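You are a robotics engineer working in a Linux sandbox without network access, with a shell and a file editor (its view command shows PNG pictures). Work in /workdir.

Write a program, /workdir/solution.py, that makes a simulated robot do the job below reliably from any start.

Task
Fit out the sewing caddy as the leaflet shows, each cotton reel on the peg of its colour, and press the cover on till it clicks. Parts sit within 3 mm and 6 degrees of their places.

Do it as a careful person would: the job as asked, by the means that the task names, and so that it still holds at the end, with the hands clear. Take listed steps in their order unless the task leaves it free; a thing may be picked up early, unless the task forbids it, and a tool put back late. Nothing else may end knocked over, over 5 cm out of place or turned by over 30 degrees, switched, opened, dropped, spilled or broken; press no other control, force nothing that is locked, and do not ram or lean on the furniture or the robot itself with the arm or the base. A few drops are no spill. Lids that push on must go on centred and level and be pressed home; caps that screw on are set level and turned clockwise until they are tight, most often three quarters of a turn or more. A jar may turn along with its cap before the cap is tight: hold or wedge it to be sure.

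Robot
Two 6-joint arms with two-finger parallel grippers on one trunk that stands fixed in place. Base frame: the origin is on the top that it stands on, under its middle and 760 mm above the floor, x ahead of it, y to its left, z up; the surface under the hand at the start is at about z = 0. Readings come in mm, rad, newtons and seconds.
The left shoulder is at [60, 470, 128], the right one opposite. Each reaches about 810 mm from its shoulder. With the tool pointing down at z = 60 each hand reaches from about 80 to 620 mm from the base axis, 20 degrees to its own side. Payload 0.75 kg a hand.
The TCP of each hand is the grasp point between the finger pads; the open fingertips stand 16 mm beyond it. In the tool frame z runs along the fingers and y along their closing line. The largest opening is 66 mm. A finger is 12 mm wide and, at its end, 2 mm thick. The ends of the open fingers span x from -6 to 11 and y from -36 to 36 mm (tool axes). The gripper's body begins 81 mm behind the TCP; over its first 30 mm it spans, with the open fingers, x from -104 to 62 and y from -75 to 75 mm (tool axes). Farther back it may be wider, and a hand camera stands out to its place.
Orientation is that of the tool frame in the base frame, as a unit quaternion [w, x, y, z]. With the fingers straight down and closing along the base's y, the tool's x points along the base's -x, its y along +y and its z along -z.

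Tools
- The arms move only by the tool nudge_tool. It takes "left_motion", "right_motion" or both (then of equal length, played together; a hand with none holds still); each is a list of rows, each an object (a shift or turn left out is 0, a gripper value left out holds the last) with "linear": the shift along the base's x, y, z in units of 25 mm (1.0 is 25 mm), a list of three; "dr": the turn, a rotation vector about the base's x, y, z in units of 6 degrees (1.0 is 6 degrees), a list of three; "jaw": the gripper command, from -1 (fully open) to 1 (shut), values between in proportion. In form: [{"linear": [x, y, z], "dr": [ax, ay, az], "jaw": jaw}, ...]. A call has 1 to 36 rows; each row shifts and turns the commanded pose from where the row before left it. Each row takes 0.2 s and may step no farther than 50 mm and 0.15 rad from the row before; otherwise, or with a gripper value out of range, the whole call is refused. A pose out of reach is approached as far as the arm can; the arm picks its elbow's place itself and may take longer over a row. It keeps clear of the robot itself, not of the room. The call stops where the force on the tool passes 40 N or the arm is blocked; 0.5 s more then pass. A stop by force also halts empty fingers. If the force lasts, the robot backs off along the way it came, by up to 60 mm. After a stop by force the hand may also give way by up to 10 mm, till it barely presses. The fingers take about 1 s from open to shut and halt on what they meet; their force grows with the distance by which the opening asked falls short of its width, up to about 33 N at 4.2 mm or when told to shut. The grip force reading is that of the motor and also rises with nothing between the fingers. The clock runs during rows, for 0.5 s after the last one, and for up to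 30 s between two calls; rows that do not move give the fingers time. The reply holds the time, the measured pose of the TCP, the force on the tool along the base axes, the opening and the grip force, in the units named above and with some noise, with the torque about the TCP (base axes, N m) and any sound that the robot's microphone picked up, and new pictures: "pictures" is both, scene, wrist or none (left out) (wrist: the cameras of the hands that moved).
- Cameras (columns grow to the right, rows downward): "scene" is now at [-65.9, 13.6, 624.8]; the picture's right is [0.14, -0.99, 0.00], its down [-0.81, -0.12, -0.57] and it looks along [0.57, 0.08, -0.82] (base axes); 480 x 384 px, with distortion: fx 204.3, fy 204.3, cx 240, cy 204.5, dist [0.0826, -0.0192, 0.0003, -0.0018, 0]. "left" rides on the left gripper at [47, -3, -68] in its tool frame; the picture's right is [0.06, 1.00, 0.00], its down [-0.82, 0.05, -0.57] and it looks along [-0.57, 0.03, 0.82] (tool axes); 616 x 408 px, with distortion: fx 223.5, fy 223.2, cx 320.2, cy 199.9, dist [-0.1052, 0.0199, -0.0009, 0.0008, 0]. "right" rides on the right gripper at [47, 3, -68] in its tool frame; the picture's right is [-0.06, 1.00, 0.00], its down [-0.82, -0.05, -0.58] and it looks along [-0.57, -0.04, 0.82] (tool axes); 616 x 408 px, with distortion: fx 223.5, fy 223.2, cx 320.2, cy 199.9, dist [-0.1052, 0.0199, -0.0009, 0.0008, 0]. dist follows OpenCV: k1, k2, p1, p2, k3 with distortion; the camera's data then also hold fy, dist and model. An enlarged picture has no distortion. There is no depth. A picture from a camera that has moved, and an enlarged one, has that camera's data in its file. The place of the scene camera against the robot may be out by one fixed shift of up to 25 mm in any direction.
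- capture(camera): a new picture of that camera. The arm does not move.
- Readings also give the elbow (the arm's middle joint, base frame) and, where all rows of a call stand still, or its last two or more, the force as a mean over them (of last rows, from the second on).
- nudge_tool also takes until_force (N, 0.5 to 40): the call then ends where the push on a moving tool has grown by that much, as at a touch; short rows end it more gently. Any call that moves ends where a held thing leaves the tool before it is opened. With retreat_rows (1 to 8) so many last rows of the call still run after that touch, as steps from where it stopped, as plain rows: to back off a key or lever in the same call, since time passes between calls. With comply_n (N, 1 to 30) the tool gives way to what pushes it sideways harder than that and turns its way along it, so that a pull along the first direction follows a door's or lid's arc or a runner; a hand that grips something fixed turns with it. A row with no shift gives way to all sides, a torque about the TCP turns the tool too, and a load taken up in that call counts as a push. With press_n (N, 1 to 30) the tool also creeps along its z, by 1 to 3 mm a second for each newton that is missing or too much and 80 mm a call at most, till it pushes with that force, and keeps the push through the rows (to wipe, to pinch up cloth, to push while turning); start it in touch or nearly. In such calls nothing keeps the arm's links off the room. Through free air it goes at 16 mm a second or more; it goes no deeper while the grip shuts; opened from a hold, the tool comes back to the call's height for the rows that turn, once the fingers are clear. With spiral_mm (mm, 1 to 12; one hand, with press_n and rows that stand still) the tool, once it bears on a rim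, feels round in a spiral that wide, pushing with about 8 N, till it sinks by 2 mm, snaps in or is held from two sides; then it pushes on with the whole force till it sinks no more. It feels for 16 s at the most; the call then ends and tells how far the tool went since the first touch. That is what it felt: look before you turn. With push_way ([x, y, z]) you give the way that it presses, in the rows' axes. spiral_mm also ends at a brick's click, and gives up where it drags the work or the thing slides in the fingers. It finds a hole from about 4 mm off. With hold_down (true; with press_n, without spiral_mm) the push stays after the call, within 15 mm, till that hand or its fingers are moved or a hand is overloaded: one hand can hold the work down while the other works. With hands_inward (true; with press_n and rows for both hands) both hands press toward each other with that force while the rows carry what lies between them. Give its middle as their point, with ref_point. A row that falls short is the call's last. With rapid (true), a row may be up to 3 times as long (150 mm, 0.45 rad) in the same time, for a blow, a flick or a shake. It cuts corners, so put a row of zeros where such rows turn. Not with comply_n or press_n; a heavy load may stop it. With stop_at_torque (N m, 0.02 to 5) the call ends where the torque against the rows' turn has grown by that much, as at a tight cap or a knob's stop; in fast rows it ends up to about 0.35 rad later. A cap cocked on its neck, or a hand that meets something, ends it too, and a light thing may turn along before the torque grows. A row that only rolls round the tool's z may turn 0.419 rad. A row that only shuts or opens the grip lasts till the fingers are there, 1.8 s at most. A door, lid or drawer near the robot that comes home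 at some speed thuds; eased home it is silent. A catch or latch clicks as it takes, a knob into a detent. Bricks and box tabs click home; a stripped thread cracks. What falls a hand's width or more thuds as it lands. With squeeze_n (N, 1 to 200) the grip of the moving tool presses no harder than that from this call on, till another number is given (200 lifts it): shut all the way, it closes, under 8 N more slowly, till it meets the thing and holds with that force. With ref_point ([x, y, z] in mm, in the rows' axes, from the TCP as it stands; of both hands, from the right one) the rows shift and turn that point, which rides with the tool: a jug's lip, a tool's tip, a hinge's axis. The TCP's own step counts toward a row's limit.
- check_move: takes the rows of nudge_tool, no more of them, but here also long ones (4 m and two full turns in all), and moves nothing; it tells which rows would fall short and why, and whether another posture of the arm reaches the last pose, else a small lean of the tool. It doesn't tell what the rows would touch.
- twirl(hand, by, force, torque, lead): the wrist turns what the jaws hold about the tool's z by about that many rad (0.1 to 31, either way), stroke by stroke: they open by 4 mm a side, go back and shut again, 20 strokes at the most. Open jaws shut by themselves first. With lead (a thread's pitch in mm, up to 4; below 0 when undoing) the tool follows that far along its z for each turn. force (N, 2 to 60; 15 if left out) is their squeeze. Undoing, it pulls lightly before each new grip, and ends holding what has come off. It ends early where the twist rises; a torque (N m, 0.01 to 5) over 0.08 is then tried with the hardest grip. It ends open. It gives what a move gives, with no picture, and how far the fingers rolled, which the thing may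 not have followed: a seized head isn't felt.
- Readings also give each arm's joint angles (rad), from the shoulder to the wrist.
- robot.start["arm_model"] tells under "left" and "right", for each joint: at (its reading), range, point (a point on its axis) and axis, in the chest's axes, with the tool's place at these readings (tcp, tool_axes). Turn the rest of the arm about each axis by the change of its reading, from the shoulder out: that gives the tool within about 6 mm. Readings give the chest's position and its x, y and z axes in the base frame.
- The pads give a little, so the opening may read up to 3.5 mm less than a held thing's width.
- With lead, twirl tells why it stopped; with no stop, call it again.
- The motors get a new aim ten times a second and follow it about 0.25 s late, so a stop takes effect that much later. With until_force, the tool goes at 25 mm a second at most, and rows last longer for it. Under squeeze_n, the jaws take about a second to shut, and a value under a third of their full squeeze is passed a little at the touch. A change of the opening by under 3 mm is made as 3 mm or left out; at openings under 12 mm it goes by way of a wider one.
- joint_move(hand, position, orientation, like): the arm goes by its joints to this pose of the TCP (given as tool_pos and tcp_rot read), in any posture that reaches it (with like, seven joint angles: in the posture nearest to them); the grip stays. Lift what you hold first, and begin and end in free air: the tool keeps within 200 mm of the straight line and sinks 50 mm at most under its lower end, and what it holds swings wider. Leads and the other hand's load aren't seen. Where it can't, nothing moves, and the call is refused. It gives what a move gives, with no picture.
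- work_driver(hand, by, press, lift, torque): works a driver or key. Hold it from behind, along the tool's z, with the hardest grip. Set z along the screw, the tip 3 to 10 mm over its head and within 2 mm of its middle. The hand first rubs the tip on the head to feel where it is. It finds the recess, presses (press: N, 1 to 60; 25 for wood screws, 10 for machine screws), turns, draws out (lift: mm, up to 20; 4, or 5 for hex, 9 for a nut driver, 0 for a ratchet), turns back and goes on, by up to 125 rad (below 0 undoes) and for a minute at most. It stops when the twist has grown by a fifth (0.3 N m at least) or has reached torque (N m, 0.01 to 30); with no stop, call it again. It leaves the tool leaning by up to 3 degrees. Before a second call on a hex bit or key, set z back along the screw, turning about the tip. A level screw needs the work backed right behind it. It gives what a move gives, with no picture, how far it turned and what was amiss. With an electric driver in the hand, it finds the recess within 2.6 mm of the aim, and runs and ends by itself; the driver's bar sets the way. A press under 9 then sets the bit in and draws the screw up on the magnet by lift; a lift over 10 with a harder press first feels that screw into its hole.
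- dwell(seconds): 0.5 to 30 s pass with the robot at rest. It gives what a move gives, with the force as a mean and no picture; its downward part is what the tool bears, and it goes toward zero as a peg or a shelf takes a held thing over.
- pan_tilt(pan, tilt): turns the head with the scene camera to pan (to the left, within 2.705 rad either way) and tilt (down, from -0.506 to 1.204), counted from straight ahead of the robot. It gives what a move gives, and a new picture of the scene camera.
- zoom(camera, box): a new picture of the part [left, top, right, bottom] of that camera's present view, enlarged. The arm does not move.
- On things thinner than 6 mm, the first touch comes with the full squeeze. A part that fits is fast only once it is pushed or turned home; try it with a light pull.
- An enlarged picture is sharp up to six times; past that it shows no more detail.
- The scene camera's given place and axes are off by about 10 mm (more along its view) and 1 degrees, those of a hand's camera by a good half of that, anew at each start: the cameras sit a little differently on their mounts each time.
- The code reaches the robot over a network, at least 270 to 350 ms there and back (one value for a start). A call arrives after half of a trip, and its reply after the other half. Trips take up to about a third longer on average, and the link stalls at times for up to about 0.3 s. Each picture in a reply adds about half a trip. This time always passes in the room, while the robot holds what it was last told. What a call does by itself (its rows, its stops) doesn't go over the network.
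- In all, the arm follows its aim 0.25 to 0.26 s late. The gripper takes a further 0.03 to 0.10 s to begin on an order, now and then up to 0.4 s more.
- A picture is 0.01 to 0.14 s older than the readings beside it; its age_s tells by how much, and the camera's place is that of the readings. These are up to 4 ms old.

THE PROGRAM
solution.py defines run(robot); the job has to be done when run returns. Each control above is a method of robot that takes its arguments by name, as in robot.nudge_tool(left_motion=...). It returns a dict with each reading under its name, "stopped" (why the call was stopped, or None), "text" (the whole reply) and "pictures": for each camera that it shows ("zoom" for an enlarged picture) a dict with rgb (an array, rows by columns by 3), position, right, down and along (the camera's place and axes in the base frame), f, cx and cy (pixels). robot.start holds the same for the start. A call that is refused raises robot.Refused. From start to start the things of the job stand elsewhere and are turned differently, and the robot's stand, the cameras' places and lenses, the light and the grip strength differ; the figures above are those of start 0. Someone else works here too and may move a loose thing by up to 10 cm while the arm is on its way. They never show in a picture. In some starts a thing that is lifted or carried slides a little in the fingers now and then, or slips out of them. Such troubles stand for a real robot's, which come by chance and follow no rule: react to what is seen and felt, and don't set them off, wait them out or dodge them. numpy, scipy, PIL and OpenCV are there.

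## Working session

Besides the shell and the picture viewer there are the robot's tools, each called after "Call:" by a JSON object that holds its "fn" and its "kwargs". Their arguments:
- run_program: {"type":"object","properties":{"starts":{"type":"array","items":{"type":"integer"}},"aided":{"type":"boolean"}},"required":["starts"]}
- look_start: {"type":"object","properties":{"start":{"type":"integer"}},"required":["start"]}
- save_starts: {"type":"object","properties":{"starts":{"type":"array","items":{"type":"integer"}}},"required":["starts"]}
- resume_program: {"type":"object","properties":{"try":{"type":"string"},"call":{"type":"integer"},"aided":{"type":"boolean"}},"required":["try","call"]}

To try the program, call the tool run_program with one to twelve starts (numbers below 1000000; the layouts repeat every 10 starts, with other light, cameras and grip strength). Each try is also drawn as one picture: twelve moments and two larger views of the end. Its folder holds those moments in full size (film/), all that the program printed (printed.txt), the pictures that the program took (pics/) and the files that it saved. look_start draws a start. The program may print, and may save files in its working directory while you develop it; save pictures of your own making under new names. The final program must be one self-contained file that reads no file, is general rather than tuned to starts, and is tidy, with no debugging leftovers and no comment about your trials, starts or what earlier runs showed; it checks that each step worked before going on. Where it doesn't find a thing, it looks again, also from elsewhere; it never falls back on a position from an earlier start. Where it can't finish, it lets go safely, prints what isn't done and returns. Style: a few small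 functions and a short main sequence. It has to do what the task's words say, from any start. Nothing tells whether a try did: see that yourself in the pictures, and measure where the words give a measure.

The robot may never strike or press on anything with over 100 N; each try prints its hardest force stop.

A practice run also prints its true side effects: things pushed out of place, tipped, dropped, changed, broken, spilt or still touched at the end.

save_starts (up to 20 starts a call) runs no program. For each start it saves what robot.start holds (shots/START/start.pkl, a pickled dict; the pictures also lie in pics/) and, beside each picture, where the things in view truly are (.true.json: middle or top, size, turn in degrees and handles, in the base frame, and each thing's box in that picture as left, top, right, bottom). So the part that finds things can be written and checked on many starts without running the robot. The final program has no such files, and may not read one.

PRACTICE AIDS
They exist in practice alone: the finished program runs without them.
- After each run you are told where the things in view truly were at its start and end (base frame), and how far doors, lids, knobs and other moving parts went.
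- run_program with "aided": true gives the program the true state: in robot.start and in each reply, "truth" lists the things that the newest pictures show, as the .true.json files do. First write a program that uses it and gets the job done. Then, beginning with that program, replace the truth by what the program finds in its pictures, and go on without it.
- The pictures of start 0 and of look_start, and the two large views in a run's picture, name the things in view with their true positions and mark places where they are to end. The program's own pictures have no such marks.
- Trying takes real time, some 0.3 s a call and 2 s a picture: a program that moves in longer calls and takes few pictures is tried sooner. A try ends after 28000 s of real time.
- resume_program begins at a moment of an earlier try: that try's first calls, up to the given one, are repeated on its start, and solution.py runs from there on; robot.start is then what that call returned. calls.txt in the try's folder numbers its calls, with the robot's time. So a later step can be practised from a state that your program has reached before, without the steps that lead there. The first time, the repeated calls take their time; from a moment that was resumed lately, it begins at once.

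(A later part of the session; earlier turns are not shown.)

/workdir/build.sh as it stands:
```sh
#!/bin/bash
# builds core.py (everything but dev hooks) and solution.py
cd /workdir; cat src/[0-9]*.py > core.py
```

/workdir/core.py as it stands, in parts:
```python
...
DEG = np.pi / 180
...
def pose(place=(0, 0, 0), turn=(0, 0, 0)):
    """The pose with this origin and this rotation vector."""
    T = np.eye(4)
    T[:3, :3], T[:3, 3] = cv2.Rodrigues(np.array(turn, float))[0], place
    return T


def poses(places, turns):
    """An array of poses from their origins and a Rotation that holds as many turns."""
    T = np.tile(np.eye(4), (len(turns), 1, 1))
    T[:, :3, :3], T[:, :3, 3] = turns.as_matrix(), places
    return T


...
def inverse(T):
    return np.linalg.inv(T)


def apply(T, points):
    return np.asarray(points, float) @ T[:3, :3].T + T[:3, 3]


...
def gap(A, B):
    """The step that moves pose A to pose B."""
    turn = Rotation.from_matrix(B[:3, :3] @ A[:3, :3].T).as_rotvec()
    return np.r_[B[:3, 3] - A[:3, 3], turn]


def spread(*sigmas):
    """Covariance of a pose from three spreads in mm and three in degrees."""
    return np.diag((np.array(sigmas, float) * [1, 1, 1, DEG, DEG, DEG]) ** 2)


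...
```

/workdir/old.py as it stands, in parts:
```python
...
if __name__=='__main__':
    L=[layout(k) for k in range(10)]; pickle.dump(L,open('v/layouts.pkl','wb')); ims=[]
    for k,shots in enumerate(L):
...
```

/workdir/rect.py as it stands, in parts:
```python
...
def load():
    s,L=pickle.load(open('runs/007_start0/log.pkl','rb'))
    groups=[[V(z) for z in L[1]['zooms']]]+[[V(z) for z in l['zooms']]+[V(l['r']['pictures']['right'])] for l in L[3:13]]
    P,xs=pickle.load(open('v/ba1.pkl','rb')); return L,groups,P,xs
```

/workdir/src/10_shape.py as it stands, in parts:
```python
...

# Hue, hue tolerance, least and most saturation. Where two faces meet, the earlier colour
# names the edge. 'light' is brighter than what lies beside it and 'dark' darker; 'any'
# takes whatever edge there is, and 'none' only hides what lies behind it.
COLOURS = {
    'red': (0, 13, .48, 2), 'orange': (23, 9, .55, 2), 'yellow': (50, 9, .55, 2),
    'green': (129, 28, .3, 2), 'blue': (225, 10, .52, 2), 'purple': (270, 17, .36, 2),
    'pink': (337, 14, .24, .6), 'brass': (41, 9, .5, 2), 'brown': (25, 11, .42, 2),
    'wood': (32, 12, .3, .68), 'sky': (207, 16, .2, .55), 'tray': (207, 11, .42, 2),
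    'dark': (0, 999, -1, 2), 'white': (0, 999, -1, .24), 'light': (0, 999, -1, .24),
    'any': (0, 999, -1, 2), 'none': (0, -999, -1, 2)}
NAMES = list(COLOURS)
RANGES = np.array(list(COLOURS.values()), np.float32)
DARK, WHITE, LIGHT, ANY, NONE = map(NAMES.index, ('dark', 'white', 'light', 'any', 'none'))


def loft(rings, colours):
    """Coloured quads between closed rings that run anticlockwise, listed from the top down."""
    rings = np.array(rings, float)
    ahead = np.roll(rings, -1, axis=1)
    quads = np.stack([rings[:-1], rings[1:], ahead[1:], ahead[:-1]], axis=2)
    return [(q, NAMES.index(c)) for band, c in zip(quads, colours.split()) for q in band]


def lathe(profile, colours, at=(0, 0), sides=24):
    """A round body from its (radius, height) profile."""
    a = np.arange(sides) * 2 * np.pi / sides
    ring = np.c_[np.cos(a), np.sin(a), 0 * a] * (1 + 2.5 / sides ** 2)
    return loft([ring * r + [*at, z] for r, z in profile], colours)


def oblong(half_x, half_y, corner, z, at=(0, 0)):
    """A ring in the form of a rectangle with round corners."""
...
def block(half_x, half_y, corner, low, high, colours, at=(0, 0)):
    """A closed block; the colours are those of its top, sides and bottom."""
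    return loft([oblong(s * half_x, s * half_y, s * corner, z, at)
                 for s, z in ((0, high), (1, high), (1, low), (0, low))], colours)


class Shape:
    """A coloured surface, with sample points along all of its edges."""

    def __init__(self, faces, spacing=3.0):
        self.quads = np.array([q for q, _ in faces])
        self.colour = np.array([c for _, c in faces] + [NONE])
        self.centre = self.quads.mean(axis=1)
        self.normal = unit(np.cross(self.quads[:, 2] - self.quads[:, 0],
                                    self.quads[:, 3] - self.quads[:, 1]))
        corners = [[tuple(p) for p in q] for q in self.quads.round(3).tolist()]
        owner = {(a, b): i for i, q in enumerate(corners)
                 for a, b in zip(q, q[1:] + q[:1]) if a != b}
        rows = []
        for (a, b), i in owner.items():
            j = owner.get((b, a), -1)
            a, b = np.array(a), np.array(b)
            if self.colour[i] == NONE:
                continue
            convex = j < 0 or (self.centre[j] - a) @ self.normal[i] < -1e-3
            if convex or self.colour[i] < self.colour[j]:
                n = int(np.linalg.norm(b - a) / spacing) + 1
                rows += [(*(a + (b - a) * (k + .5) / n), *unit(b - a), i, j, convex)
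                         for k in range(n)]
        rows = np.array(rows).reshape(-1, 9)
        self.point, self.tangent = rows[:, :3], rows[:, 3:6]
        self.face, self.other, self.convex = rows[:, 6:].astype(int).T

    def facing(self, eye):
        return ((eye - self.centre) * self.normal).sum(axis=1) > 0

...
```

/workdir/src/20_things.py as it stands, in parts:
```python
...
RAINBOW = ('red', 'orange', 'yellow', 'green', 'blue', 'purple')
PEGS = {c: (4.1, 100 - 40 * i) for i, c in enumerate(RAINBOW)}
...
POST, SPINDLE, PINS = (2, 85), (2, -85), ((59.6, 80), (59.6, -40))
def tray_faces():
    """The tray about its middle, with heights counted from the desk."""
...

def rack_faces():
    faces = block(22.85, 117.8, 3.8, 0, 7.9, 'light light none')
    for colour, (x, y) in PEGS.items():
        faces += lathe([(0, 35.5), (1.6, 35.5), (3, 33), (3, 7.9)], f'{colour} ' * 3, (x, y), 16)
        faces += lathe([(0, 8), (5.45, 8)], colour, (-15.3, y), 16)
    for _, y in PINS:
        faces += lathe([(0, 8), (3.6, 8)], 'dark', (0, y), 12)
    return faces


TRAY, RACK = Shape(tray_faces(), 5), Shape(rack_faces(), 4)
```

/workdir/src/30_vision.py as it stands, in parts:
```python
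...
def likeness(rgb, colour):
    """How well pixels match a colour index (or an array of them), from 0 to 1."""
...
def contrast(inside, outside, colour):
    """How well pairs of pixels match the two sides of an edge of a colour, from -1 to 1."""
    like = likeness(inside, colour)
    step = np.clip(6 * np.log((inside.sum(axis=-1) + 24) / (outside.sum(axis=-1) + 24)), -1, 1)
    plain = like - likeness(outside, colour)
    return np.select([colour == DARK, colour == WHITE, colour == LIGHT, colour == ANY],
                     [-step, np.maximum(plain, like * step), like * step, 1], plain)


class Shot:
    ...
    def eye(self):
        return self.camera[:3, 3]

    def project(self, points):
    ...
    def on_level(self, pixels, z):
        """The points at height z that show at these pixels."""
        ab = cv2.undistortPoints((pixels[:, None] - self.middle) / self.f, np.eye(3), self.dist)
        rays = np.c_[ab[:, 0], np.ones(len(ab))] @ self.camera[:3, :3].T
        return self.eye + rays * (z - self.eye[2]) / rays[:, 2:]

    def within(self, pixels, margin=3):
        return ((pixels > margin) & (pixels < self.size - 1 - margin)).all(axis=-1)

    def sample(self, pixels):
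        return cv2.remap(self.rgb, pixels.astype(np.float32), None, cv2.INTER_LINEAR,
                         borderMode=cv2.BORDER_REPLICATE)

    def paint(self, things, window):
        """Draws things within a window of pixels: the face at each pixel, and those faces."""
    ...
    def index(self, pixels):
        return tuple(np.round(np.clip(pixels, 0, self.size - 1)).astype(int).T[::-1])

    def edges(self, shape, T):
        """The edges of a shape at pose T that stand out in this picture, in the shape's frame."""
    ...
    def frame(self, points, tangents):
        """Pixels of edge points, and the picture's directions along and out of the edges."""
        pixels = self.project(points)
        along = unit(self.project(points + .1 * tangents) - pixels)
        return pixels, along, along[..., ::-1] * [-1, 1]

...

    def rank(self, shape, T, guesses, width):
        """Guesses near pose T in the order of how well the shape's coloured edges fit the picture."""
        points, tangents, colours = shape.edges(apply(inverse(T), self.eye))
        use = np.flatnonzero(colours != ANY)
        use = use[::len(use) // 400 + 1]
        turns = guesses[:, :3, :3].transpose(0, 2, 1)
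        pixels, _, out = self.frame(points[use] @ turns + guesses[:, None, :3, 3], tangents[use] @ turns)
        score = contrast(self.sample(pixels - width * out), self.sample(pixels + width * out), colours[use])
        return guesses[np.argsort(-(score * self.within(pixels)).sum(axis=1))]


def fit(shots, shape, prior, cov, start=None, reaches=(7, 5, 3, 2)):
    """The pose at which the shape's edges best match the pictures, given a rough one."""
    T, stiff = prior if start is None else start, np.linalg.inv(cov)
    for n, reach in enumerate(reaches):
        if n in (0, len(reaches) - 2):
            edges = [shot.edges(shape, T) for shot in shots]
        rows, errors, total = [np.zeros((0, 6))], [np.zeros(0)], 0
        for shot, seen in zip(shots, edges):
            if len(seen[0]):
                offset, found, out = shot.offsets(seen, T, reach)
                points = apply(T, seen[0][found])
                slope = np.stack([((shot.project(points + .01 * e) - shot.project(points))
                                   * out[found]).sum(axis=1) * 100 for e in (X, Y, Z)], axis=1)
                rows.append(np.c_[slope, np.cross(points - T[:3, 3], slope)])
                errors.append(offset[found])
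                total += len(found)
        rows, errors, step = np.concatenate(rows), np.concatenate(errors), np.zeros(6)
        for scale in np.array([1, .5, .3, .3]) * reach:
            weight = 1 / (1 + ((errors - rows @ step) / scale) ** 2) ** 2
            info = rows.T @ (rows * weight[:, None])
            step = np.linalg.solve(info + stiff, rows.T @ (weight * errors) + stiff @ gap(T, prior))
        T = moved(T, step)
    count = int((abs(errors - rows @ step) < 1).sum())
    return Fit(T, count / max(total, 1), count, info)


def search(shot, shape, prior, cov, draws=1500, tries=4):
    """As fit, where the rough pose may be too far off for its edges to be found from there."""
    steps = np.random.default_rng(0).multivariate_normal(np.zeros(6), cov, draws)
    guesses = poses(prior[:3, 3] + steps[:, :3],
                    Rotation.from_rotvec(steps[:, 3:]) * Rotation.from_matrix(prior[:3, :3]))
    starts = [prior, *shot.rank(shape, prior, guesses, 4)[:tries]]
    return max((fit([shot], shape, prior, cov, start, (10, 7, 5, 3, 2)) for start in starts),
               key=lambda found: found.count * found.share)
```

```bash
cd /workdir && python - <<'E'
s=open('src/10_shape.py').read()
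a=s.index("# Hue, hue"); b=s.index("def loft")
s=s[:a]+'''# Hue, hue tolerance, least and most saturation. Where two faces meet, the earlier colour
# names the edge. 'light' is brighter than what lies beside it and 'dark' darker; 'grey' and
# 'any' take whatever edge there is, and 'none' only hides what lies behind it.
COLOURS = {
    'red': (0, 13, .42, 2), 'orange': (23, 9, .55, 2), 'yellow': (50, 9, .55, 2),
    'green': (129, 28, .3, 2), 'blue': (225, 10, .52, 2), 'purple': (270, 17, .36, 2),
    'pink': (337, 14, .24, .6), 'brass': (43, 9, .5, .9), 'brown': (24, 9, .42, .8),
    'wood': (32, 12, .3, .68), 'sky': (207, 16, .2, .55), 'tray': (207, 11, .42, 2),
    'dark': (0, 999, -1, 2), 'white': (0, 999, -1, .24), 'light': (0, 999, -1, .24),
    'grey': (0, 999, -1, .27), 'any': (0, 999, -1, 2), 'none': (0, -999, -1, 2)}
NAMES = list(COLOURS)
RANGES = np.array(list(COLOURS.values()), np.float32)
DARK, WHITE, LIGHT, GREY, ANY, NONE = range(len(NAMES) - 6, len(NAMES))


'''+s[b:]
s=s.replace('''    def __init__(self, faces, spacing=3.0):
        self.quads = np.array([q for q, _ in faces])
''','''    def __init__(self, faces, spacing=3.0, origin=(0, 0, 0)):
        self.quads = np.array([q for q, _ in faces]) - origin
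''')
open('src/10_shape.py','w').write(s)

s=open('src/30_vision.py').read()
s=s.replace('''    return np.select([colour == DARK, colour == WHITE, colour == LIGHT, colour == ANY],
                     [-step, np.maximum(plain, like * step), like * step, 1], plain)''','''    return np.select([colour == DARK, colour == WHITE, colour == LIGHT, colour >= GREY],
                     [-step, np.maximum(plain, like * step), like * step, like * abs(step) ** .5], plain)''')
a=s.index("    def rank("); b=s.index("def fit(")
s=s[:a]+'''    def scores(self, shape, T, guesses, width):
        """How well the shape's coloured edges fit the picture at each of many poses like T."""
        points, tangents, colours = shape.edges(apply(inverse(T), self.eye))
        use = np.flatnonzero(colours != ANY)
        use, scores = use[::len(use) // 250 + 1], []
        for some in np.array_split(guesses, len(guesses) // 1000 + 1):
            turns = some[:, :3, :3].transpose(0, 2, 1)
            pixels, _, out = self.frame(points[use] @ turns + some[:, None, :3, 3], tangents[use] @ turns)
            score = contrast(self.sample(pixels - width * out), self.sample(pixels + width * out), colours[use])
            scores.append((score * self.within(pixels)).mean(axis=1))
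        return np.concatenate(scores)

    def agreement(self, shape, T):
        """The share of the shape's picture that has the colour it should have."""
        pixels = self.project(apply(T, shape.centre))
        canvas, _, _, colours = self.paint([(shape, T)] + self.blockers, (pixels.min(axis=0), pixels.max(axis=0)))
        own = (canvas >= 0) & (canvas < shape.facing(apply(inverse(T), self.eye)).sum())
        own[own] = colours[canvas[own]] != NONE
        return likeness(self.rgb[own], colours[canvas[own]]).mean() if own.any() else 0


'''+s[b:]
s=s.replace("starts = [prior, *shot.rank(shape, prior, guesses, 4)[:tries]]","starts = [prior, *guesses[np.argsort(-shot.scores(shape, prior, guesses, 4))[:tries]]]")
open('src/30_vision.py','w').write(s)

s=open('src/20_things.py').read()
s=s[:s.index("def rack_faces")]+'''def rack_faces():
    faces = block(22.85, 117.8, 3.8, 0, 7.9, 'light light none')
    for colour, (x, y) in PEGS.items():
        faces += lathe([(0, 35.5), (1.6, 35.5), (3, 33), (3, 7.9)], f'{colour} ' * 3, (x, y), 16)
        faces += lathe([(0, 8), (5.45, 8)], colour, (-15.3, y), 16)
    for _, y in PINS:
        faces += lathe([(0, 8), (3.6, 8)], 'dark', (0, y), 12)
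    return faces


def divider_faces(half):
    outline = ((0, 0, 35), (1.5, 15, 35), (1.5, 20, 22), (1.5, half, 22), (1.5, half, 3),
               (1.5, half - 3, 0), (0, 0, 0))
    return loft([oblong(x, y, x / 4, z) for x, y, z in outline], 'grey ' * 6)


def cover_faces():
    faces = block(94, 134, 11, 0, 62.6, 'none none none') + block(6.6, 49.5, 2, 75.2, 83.2, 'tray ' * 3)
    for side in (1, -1):
        faces += block(25, 1, .4, 0, 23.6, 'tray ' * 3, (0, 135.5 * side))
    return faces


def reel_faces(colour):
    half = [(0, 34), (3.5, 34), (3.5, 40), (4.95, 40), (11.25, 40), (12.5, 40), (12.5, 37.55), (12.1, 37.55)]
    colours = f'none none white {colour} white white none'.split()
    return lathe(half + [(r, 40 - z) for r, z in half[::-1]], ' '.join([*colours, colour, *colours[::-1]]))


def disc_faces(colour):
    return lathe([(0, 15.8), (21, 15.8), (23, 13.8), (23, 1), (22, 0), (0, 0)], f'{colour} ' * 5, sides=32)


def cushion_faces():
    dome = [(21 * np.sin(a), 14.2 + 16.5 * np.cos(a)) for a in np.linspace(0, np.pi / 2, 7)]
    return lathe(dome + [(23, 14.2), (23, 1), (22, 0), (0, 0)], 'pink ' * 6 + 'wood ' * 4, sides=32)


CHALK = lathe([(0, 55), (2, 55), (7.5, 40), (7.5, 1.2), (6.3, 0), (0, 0)], 'sky sky white white white')
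CASE = lathe([(0, 55), (6, 55), (7.5, 53.5), (7.5, 28.8), (7.5, 24.6), (7.5, 1.2), (6.3, 0), (0, 0)],
             'brown brown brown brass brown brown brown')
THIMBLE = lathe([(0, 21.5), (5.3, 21.5), (7.5, 18), (9.2, 0), (0, 0)], 'brass brass brass any')
BOBBIN = lathe([(0, 11.5), (2.95, 11.5), (10.1, 11.5), (10.1, 10.4), (9.4, 10.4), (9.4, 1.1), (10.1, 1.1),
                (10.1, 0), (2.95, 0), (0, 0)], 'dark grey grey none none none grey grey dark')


class Kind:
    """A kind of part. Its origin is its middle; heights are given from its foot."""

    def __init__(self, name, faces, width, grip, mark=None, turns=24, heading=0, two_ended=False):
        corners = np.array([quad for quad, _ in faces]).reshape(-1, 3)
        self.half = abs(corners).max(axis=0) * [1, 1, .5]
        self.name, self.width, self.heading, self.round = name, width, heading, turns > 2
        self.shape = Shape(faces, 2.5 if self.round else 4, self.half[2] * Z)
        self.grip = np.array(grip) - self.half[2] * Z
        self.mark = mark and (NAMES.index(mark[0]), mark[1], (mark[2] - self.half[2]) * Z)
        self.turns = np.array([pose(turn=2 * np.pi * k / turns * Z) for k in range(turns)])
        self.ends = [np.eye(4), pose(turn=np.pi * Y)][:1 + two_ended]

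    def seat(self, at, foot, turn=0):
        return pose((*at, foot + self.half[2]), turn * Z)

    def depth(self, T):
        """How far its lowest point lies under its middle in pose T."""
        return -(self.shape.quads @ T[2, :3]).min()


TRAY = Shape(tray_faces(), 5)
RACK = Kind('reel rack', rack_faces(), 46, (4.1, 0, 22), turns=1)
REELS = {c: Kind(f'{c} reel', reel_faces(c), 25, (0, 0, 26), (c, 12, 20), two_ended=True) for c in RAINBOW}
SHORT = Kind('short divider', divider_faces(57), 3, (0, 0, 27), turns=2, heading=np.pi / 2)
LONG = Kind('long divider', divider_faces(126), 3, (0, 0, 27), turns=2, heading=np.pi / 2)
WHEEL = Kind('needle wheel', disc_faces('red'), 46, (0, 0, 11), ('red', 20, 10))
CUSHION = Kind('pin cushion', cushion_faces(), 46, (0, 0, 11), ('pink', 18, 22))
TAPE = Kind('tape measure', disc_faces('yellow'), 46, (0, 0, 11), ('yellow', 20, 10))
PENCIL = Kind('chalk pencil', CHALK, 15, (0, 0, 35), ('sky', 5, 45))
NEEDLES = Kind('needle case', CASE, 15, (0, 0, 38), ('brown', 8, 27))
THIMBLE = Kind('thimble', THIMBLE, 17, (0, 0, 11), ('brass', 8, 11))
BOBBIN = Kind('bobbin', BOBBIN, 20, (0, 0, 7), ('dark', 3, 11.5), two_ended=True)
COVER = Kind('cover', cover_faces(), 13.2, (0, 0, 76), turns=2, heading=np.pi / 2)


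'''
open('src/20_things.py','w').write(s)
E
cat > src/35_find.py <<'E'
# ---------------------------------------------------------------- finding things

BOARD = np.array([[-100, -365], [245, 327]])
BOARD_TOP = 9.2
WORK_AREA = np.array([[-310, -420], [330, 520]])


def floor_under(point):
    return BOARD_TOP * ((point[..., :2] > BOARD[0]) & (point[..., :2] < BOARD[1])).all(axis=-1)


def blobs(shot, colour, radius, most):
    """Pixels at the middles of the clearest patches of a colour that have about this radius."""
    if colour == DARK:
        like = -np.log(shot.rgb.sum(axis=2) + 24)
        near = cv2.GaussianBlur(likeness(shot.rgb, GREY), (0, 0), 2 * radius) ** 3
    else:
        like, near = likeness(shot.rgb, colour), 1
    small, large = (cv2.GaussianBlur(like, (0, 0), k * radius) for k in (.6, 1.5))
    response = (small - large) * near
    peaks = (response == cv2.dilate(response, np.ones((int(radius) + 5,) * 2))) & (response > .04)
    pixels = np.argwhere(peaks)[np.argsort(-response[peaks])][:, ::-1].astype(float)
    spots = shot.on_level(pixels, 15)[:, :2] if len(pixels) else pixels
    return pixels[((spots > WORK_AREA[0]) & (spots < WORK_AREA[1])).all(axis=1)][:most]


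def guesses_at(shot, kind, pixel):
    """Groups of poses, standing, tilted or lying, in which a part would show its mark at a pixel."""
    shifts = np.array(list(itertools.product((-3, 0, 3), (-3, 0, 3), [0]))) * kind.mark[1] / 8
    floor = floor_under(shot.on_level(pixel[None], 15)[0])
    for tilt, count in ((0, 1), (25, 8), (55, 12), (90, 24)):
        for k in range(count):
            T = pose(turn=2 * np.pi * k / count * Z) @ pose(turn=tilt * DEG * Y)
            mark = T[:3, :3] @ kind.mark[2]
            T[:3, 3] = shot.on_level(pixel[None], floor + kind.depth(T) + mark[2])[0] - mark
            yield np.array([pose(shift) @ T for shift in shifts])


def guesses_on_board(kind, headings):
    """Groups of poses in which a long part could stand on the board."""
    for heading in headings:
        T = pose((0, 0, BOARD_TOP + kind.half[2] + 8 * (kind is RACK)), heading * Z)
        grid = np.mgrid[-420:420:3, -420:420:7, 0:1].reshape(3, -1).T
        places = apply(T, grid)
        places = places[(floor_under(places) > 0) & (abs(places[:, :2]) > (95, 135)).any(axis=1)]
        for some in np.array_split(places[np.argsort(places[:, 1])], 4):
            yield poses(some, Rotation.from_rotvec([heading * Z] * len(some)))


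def slack(kind, T, shift, height, tilt):
    """The covariance of a part's rough pose; a round part's turn about its axis does not show."""
    cov = spread(shift, shift, height, tilt, tilt, tilt)
    if kind.round:
        cov[3:, 3:] -= .999 * cov[3, 3] * np.outer(T[:3, 2], T[:3, 2])
    return cov


def best_fits(shot, kind, groups, tries):
    """Fits the likeliest guesses; gives pairs of merit and pose."""
    ranked = []
    for group in groups:
        scores = shot.scores(kind.shape, group[len(group) // 2], group, 2)
        ranked += [(scores[i], group[i]) for i in np.argsort(-scores)[:1 if kind.round else 200]]
    results, tried = [], []
    for score, T in sorted(ranked, key=lambda pair: -pair[0]):
        if len(tried) == tries or score < .08:
            break
        if kind.round or all(np.linalg.norm(gap(T, other)[:3]) > 15 for other in tried):
            tried.append(T)
            cov = slack(kind, T, 6, 3, 12) if kind.round else spread(6, 10, .5, .3, .3, 3)
            found = fit([shot], kind.shape, T, cov, reaches=(6, 4, 3, 2, 2))
            results.append((found.share * shot.agreement(kind.shape, found.pose), found.pose))
    return results


def detect(shot, kind, count=1):
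    """The best poses, apart from each other, at which a picture shows parts of a kind."""
    if kind.round:
        scale = shot.f[0] / np.linalg.norm(shot.on_level(shot.size[None] / 2, 0) - shot.eye)
        pixels = blobs(shot, kind.mark[0], kind.mark[1] * scale, 6 + 6 * count * (kind.mark[1] < 10))
        results = [pair for pixel in pixels
                   for pair in best_fits(shot, kind, guesses_at(shot, kind, pixel), 3)]
    else:
        headings = np.arange(4 // len(kind.turns)) * np.pi / 2
        results = best_fits(shot, kind, guesses_on_board(kind, headings), 4 + 4 * count)
    best = []
    for merit, T in sorted(results, key=lambda pair: -pair[0]):
        if all(np.linalg.norm(T[:3, 3] - other[:3, 3]) > 15 for _, other in best):
            best.append((merit, T))
    return best


E
./build.sh; cat > t13.py <<'E'
from tools import *
L=pickle.load(open('v/layouts.pkl','rb'))
KINDS=[*REELS.values(),WHEEL,CUSHION,TAPE,PENCIL,NEEDLES,THIMBLE,BOBBIN]
def truth(k):
    th=json.load(open(glob.glob(f'shots/{k}/**/*scene*.true.json',recursive=True)[0]))['things']; O=np.array(th[0]['centre'])*[1,1,0]-[145.8,0,0]
    return [(t['name'].replace('cotton ','').replace('white ','').replace('brass ',''),np.array(t['centre'])-O,t['tilt']) for t in th]
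for k in map(int,sys.argv[1:]):
    sh=L[k][0]; t0=time.time(); tr=truth(k); s=''
    for kind in KINDS:
        n=3 if kind is BOBBIN else 1; b=detect(sh,kind,n); s+=' | '+kind.name[:8]
        for m,T in b[:n]:
            tilt=np.degrees(np.arccos(T[2,2])); c=[(np.linalg.norm(p-T[:3,3]),t) for nm,p,t in tr if nm==kind.name]
            s+=' %.2f'%m+(' e%.0f t%.0f/%d'%(min(c)[0],tilt,min(c)[1]) if c and (kind is not BOBBIN or min(c)[0]<15) else ' (%.0f,%.0f) t%.0f'%(*T[:2,3],tilt))
        if len(b)>n and b[n][0]>.2: s+=' [%.2f]'%b[n][0]
    print(k,'%.0fs'%(time.time()-t0),s)
E
python t13.py 1 2 3 4 5 6 7 8 9
```

```text
1 5s  | red reel 0.24 e7 t19/0 | orange r 0.17 e9 t28/0 | yellow r 0.32 e4 t1/0 [0.28] | green re 0.45 e7 t4/0 | blue ree 0.33 e5 t1/0 | purple r 0.26 e8 t19/0 | needle w 0.59 e18 t76/0 [0.55] | pin cush 0.53 e9 t4/0 [0.24] | tape mea 0.60 e8 t33/0 [0.29] | chalk pe 0.78 (203,239) t9 [0.40] | needle c 0.59 (-10,17) t22 [0.55] | thimble 0.77 e7 t24/0 [0.74] | bobbin 0.93 (205,54) t42 0.91 (-4,177) t9 0.90 e4 t2/0 [0.84]
2 5s  | red reel 0.46 e2 t5/0 | orange r 0.15 e6 t21/0 | yellow r 0.25 e6 t5/0 | green re 0.31 e1 t86/90 | blue ree 0.41 e2 t4/0 | purple r 0.38 e7 t6/0 | needle w 0.61 e16 t51/0 [0.47] | pin cush 0.38 e10 t8/0 [0.24] | tape mea 0.75 e2 t4/0 [0.72] | chalk pe 0.74 (212,341) t14 [0.49] | needle c 0.60 (262,213) t49 [0.49] | thimble 0.80 e6 t25/0 [0.61] | bobbin 0.93 (207,57) t39 0.91 (-110,260) t42 0.87 (209,77) t32 [0.81]
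3 5s  | red reel 0.23 e311 t106/0 [0.21] | orange r 0.23 e12 t62/90 | yellow r 0.17 e10 t24/0 | green re 0.45 e2 t5/0 | blue ree 0.34 e2 t4/0 | purple r 0.46 e2 t4/0 | needle w 0.56 e15 t55/0 [0.54] | pin cush 0.41 e1 t1/0 [0.25] | tape mea 0.72 e16 t58/0 [0.41] | chalk pe 0.83 (190,265) t1 [0.32] | needle c 0.55 (248,214) t50 [0.48] | thimble 0.90 e110 t87/0 [0.76] | bobbin 0.98 e4 t31/33 0.94 (-1,177) t9 0.69 (208,67) t34 [0.67]
4 5s  | red reel 0.21 e7 t20/0 | orange r 0.26 e83 t46/0 | yellow r 0.24 e7 t5/0 | green re 0.36 e1 t94/90 | blue ree 0.22 e7 t13/0 | purple r 0.45 e2 t4/0 | needle w 0.70 e12 t9/0 [0.42] | pin cush 0.44 e1 t4/0 [0.21] | tape mea 0.87 e5 t55/0 [0.38] | chalk pe 0.73 (186,232) t18 [0.47] | needle c 0.59 (263,179) t49 [0.40] | thimble 0.75 e6 t23/0 [0.60] | bobbin 0.93 e2 t4/0 0.90 (-1,177) t3 0.62 (140,116) t68 [0.58]
5 5s  | red reel 0.29 e209 t66/0 [0.22] | orange r 0.15 e8 t15/0 | yellow r 0.16 e344 t58/0 | green re 0.53 e2 t5/0 | blue ree 0.38 e1 t5/0 | purple r 0.48 e2 t4/0 | needle w 0.72 e19 t89/0 [0.71] | pin cush 0.36 e10 t18/0 [0.24] | tape mea 0.79 e16 t57/0 [0.28] | chalk pe 0.86 (202,263) t3 [0.46] | needle c 0.69 (251,206) t50 [0.44] | thimble 0.86 e6 t25/0 [0.57] | bobbin 0.98 (-1,177) t4 0.96 e2 t2/0 0.91 (208,77) t37 [0.83]
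6 5s  | red reel 0.22 e7 t20/0 | orange r 0.18 e11 t96/0 | yellow r 0.18 e143 t43/0 | green re 0.32 e2 t86/90 | blue ree 0.36 e2 t3/0 | purple r 0.49 e2 t4/0 | needle w 0.72 e2 t3/0 [0.72] | pin cush 0.44 e1 t11/0 [0.27] | tape mea 0.71 e10 t25/0 [0.46] | chalk pe 0.75 (303,254) t95 [0.64] | needle c 0.73 (223,285) t54 [0.61] | thimble 0.76 e7 t25/0 [0.58] | bobbin 0.98 (336,23) t54 0.96 e2 t2/0 0.90 (208,74) t35 [0.85]
7 5s  | red reel 0.23 e6 t20/0 | orange r 0.19 e9 t25/0 | yellow r 0.25 e1 t5/0 | green re 0.41 e3 t87/90 | blue ree 0.33 e2 t3/1 | purple r 0.50 e2 t4/0 | needle w 0.71 e9 t22/0 [0.53] | pin cush 0.43 e2 t3/0 [0.22] | tape mea 0.71 e8 t41/0 [0.47] | chalk pe 0.74 (238,221) t5 [0.70] | needle c 0.43 (218,164) t47 [0.41] | thimble 0.83 e142 t88/0 [0.77] | bobbin 0.94 (208,74) t38 0.93 (-0,177) t11 0.83 e2 t7/0 [0.63]
8 5s  | red reel 0.32 e227 t38/0 [0.23] | orange r 0.16 e197 t54/0 | yellow r 0.23 e7 t4/0 | green re 0.49 e2 t5/0 | blue ree 0.39 e2 t4/0 | purple r 0.49 e2 t4/0 | needle w 0.70 e18 t60/0 [0.47] | pin cush 0.33 e11 t16/0 | tape mea 0.68 e9 t30/0 [0.28] | chalk pe 0.75 (203,240) t6 [0.43] | needle c 0.71 (290,193) t52 [0.55] | thimble 0.80 e6 t23/0 [0.72] | bobbin 0.94 (-1,177) t8 0.82 e1 t6/0 0.82 (265,81) t28 [0.79]
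9 5s  | red reel 0.40 e5 t3/0 | orange r 0.21 e9 t30/0 | yellow r 0.27 e2 t6/0 | green re 0.22 e10 t33/0 | blue ree 0.42 e4 t3/0 | purple r 0.25 e6 t16/0 | needle w 0.84 e9 t86/24 [0.51] | pin cush 0.46 e1 t14/0 [0.29] | tape mea 0.88 e3 t25/15 [0.52] | chalk pe 0.70 (234,345) t17 [0.50] | needle c 0.60 (221,183) t49 [0.52] | thimble 0.83 e6 t24/0 [0.55] | bobbin 0.95 (-113,247) t30 0.89 e1 t9/0 0.82 (254,53) t27 [0.78]
```

```bash
cd /workdir && ls && wc -l src/*.py && cat build.sh
```

```text
__pycache__
ba.py
ba1.py
ba2.py
ba3.py
ba4.py
build.sh
core.py
dev.py
hooks.py
kin.py
mont.py
old.py
pics
rect.py
runs
shots
solution.py
src
start0
t1.py
t10.py
t11.py
t12.py
t13.py
t2.py
t3.py
t4.py
t5.py
t6.py
t7.py
t8.py
t9.py
tools.py
v
vis.py
   74 src/00_head.py
   88 src/10_shape.py
  110 src/20_things.py
  176 src/30_vision.py
   92 src/35_find.py
  215 src/40_arm.py
   76 src/50_setup.py
  831 total
#!/bin/bash
# builds core.py (everything but dev hooks) and solution.py
cd /workdir; cat src/[0-9]*.py > core.py
```

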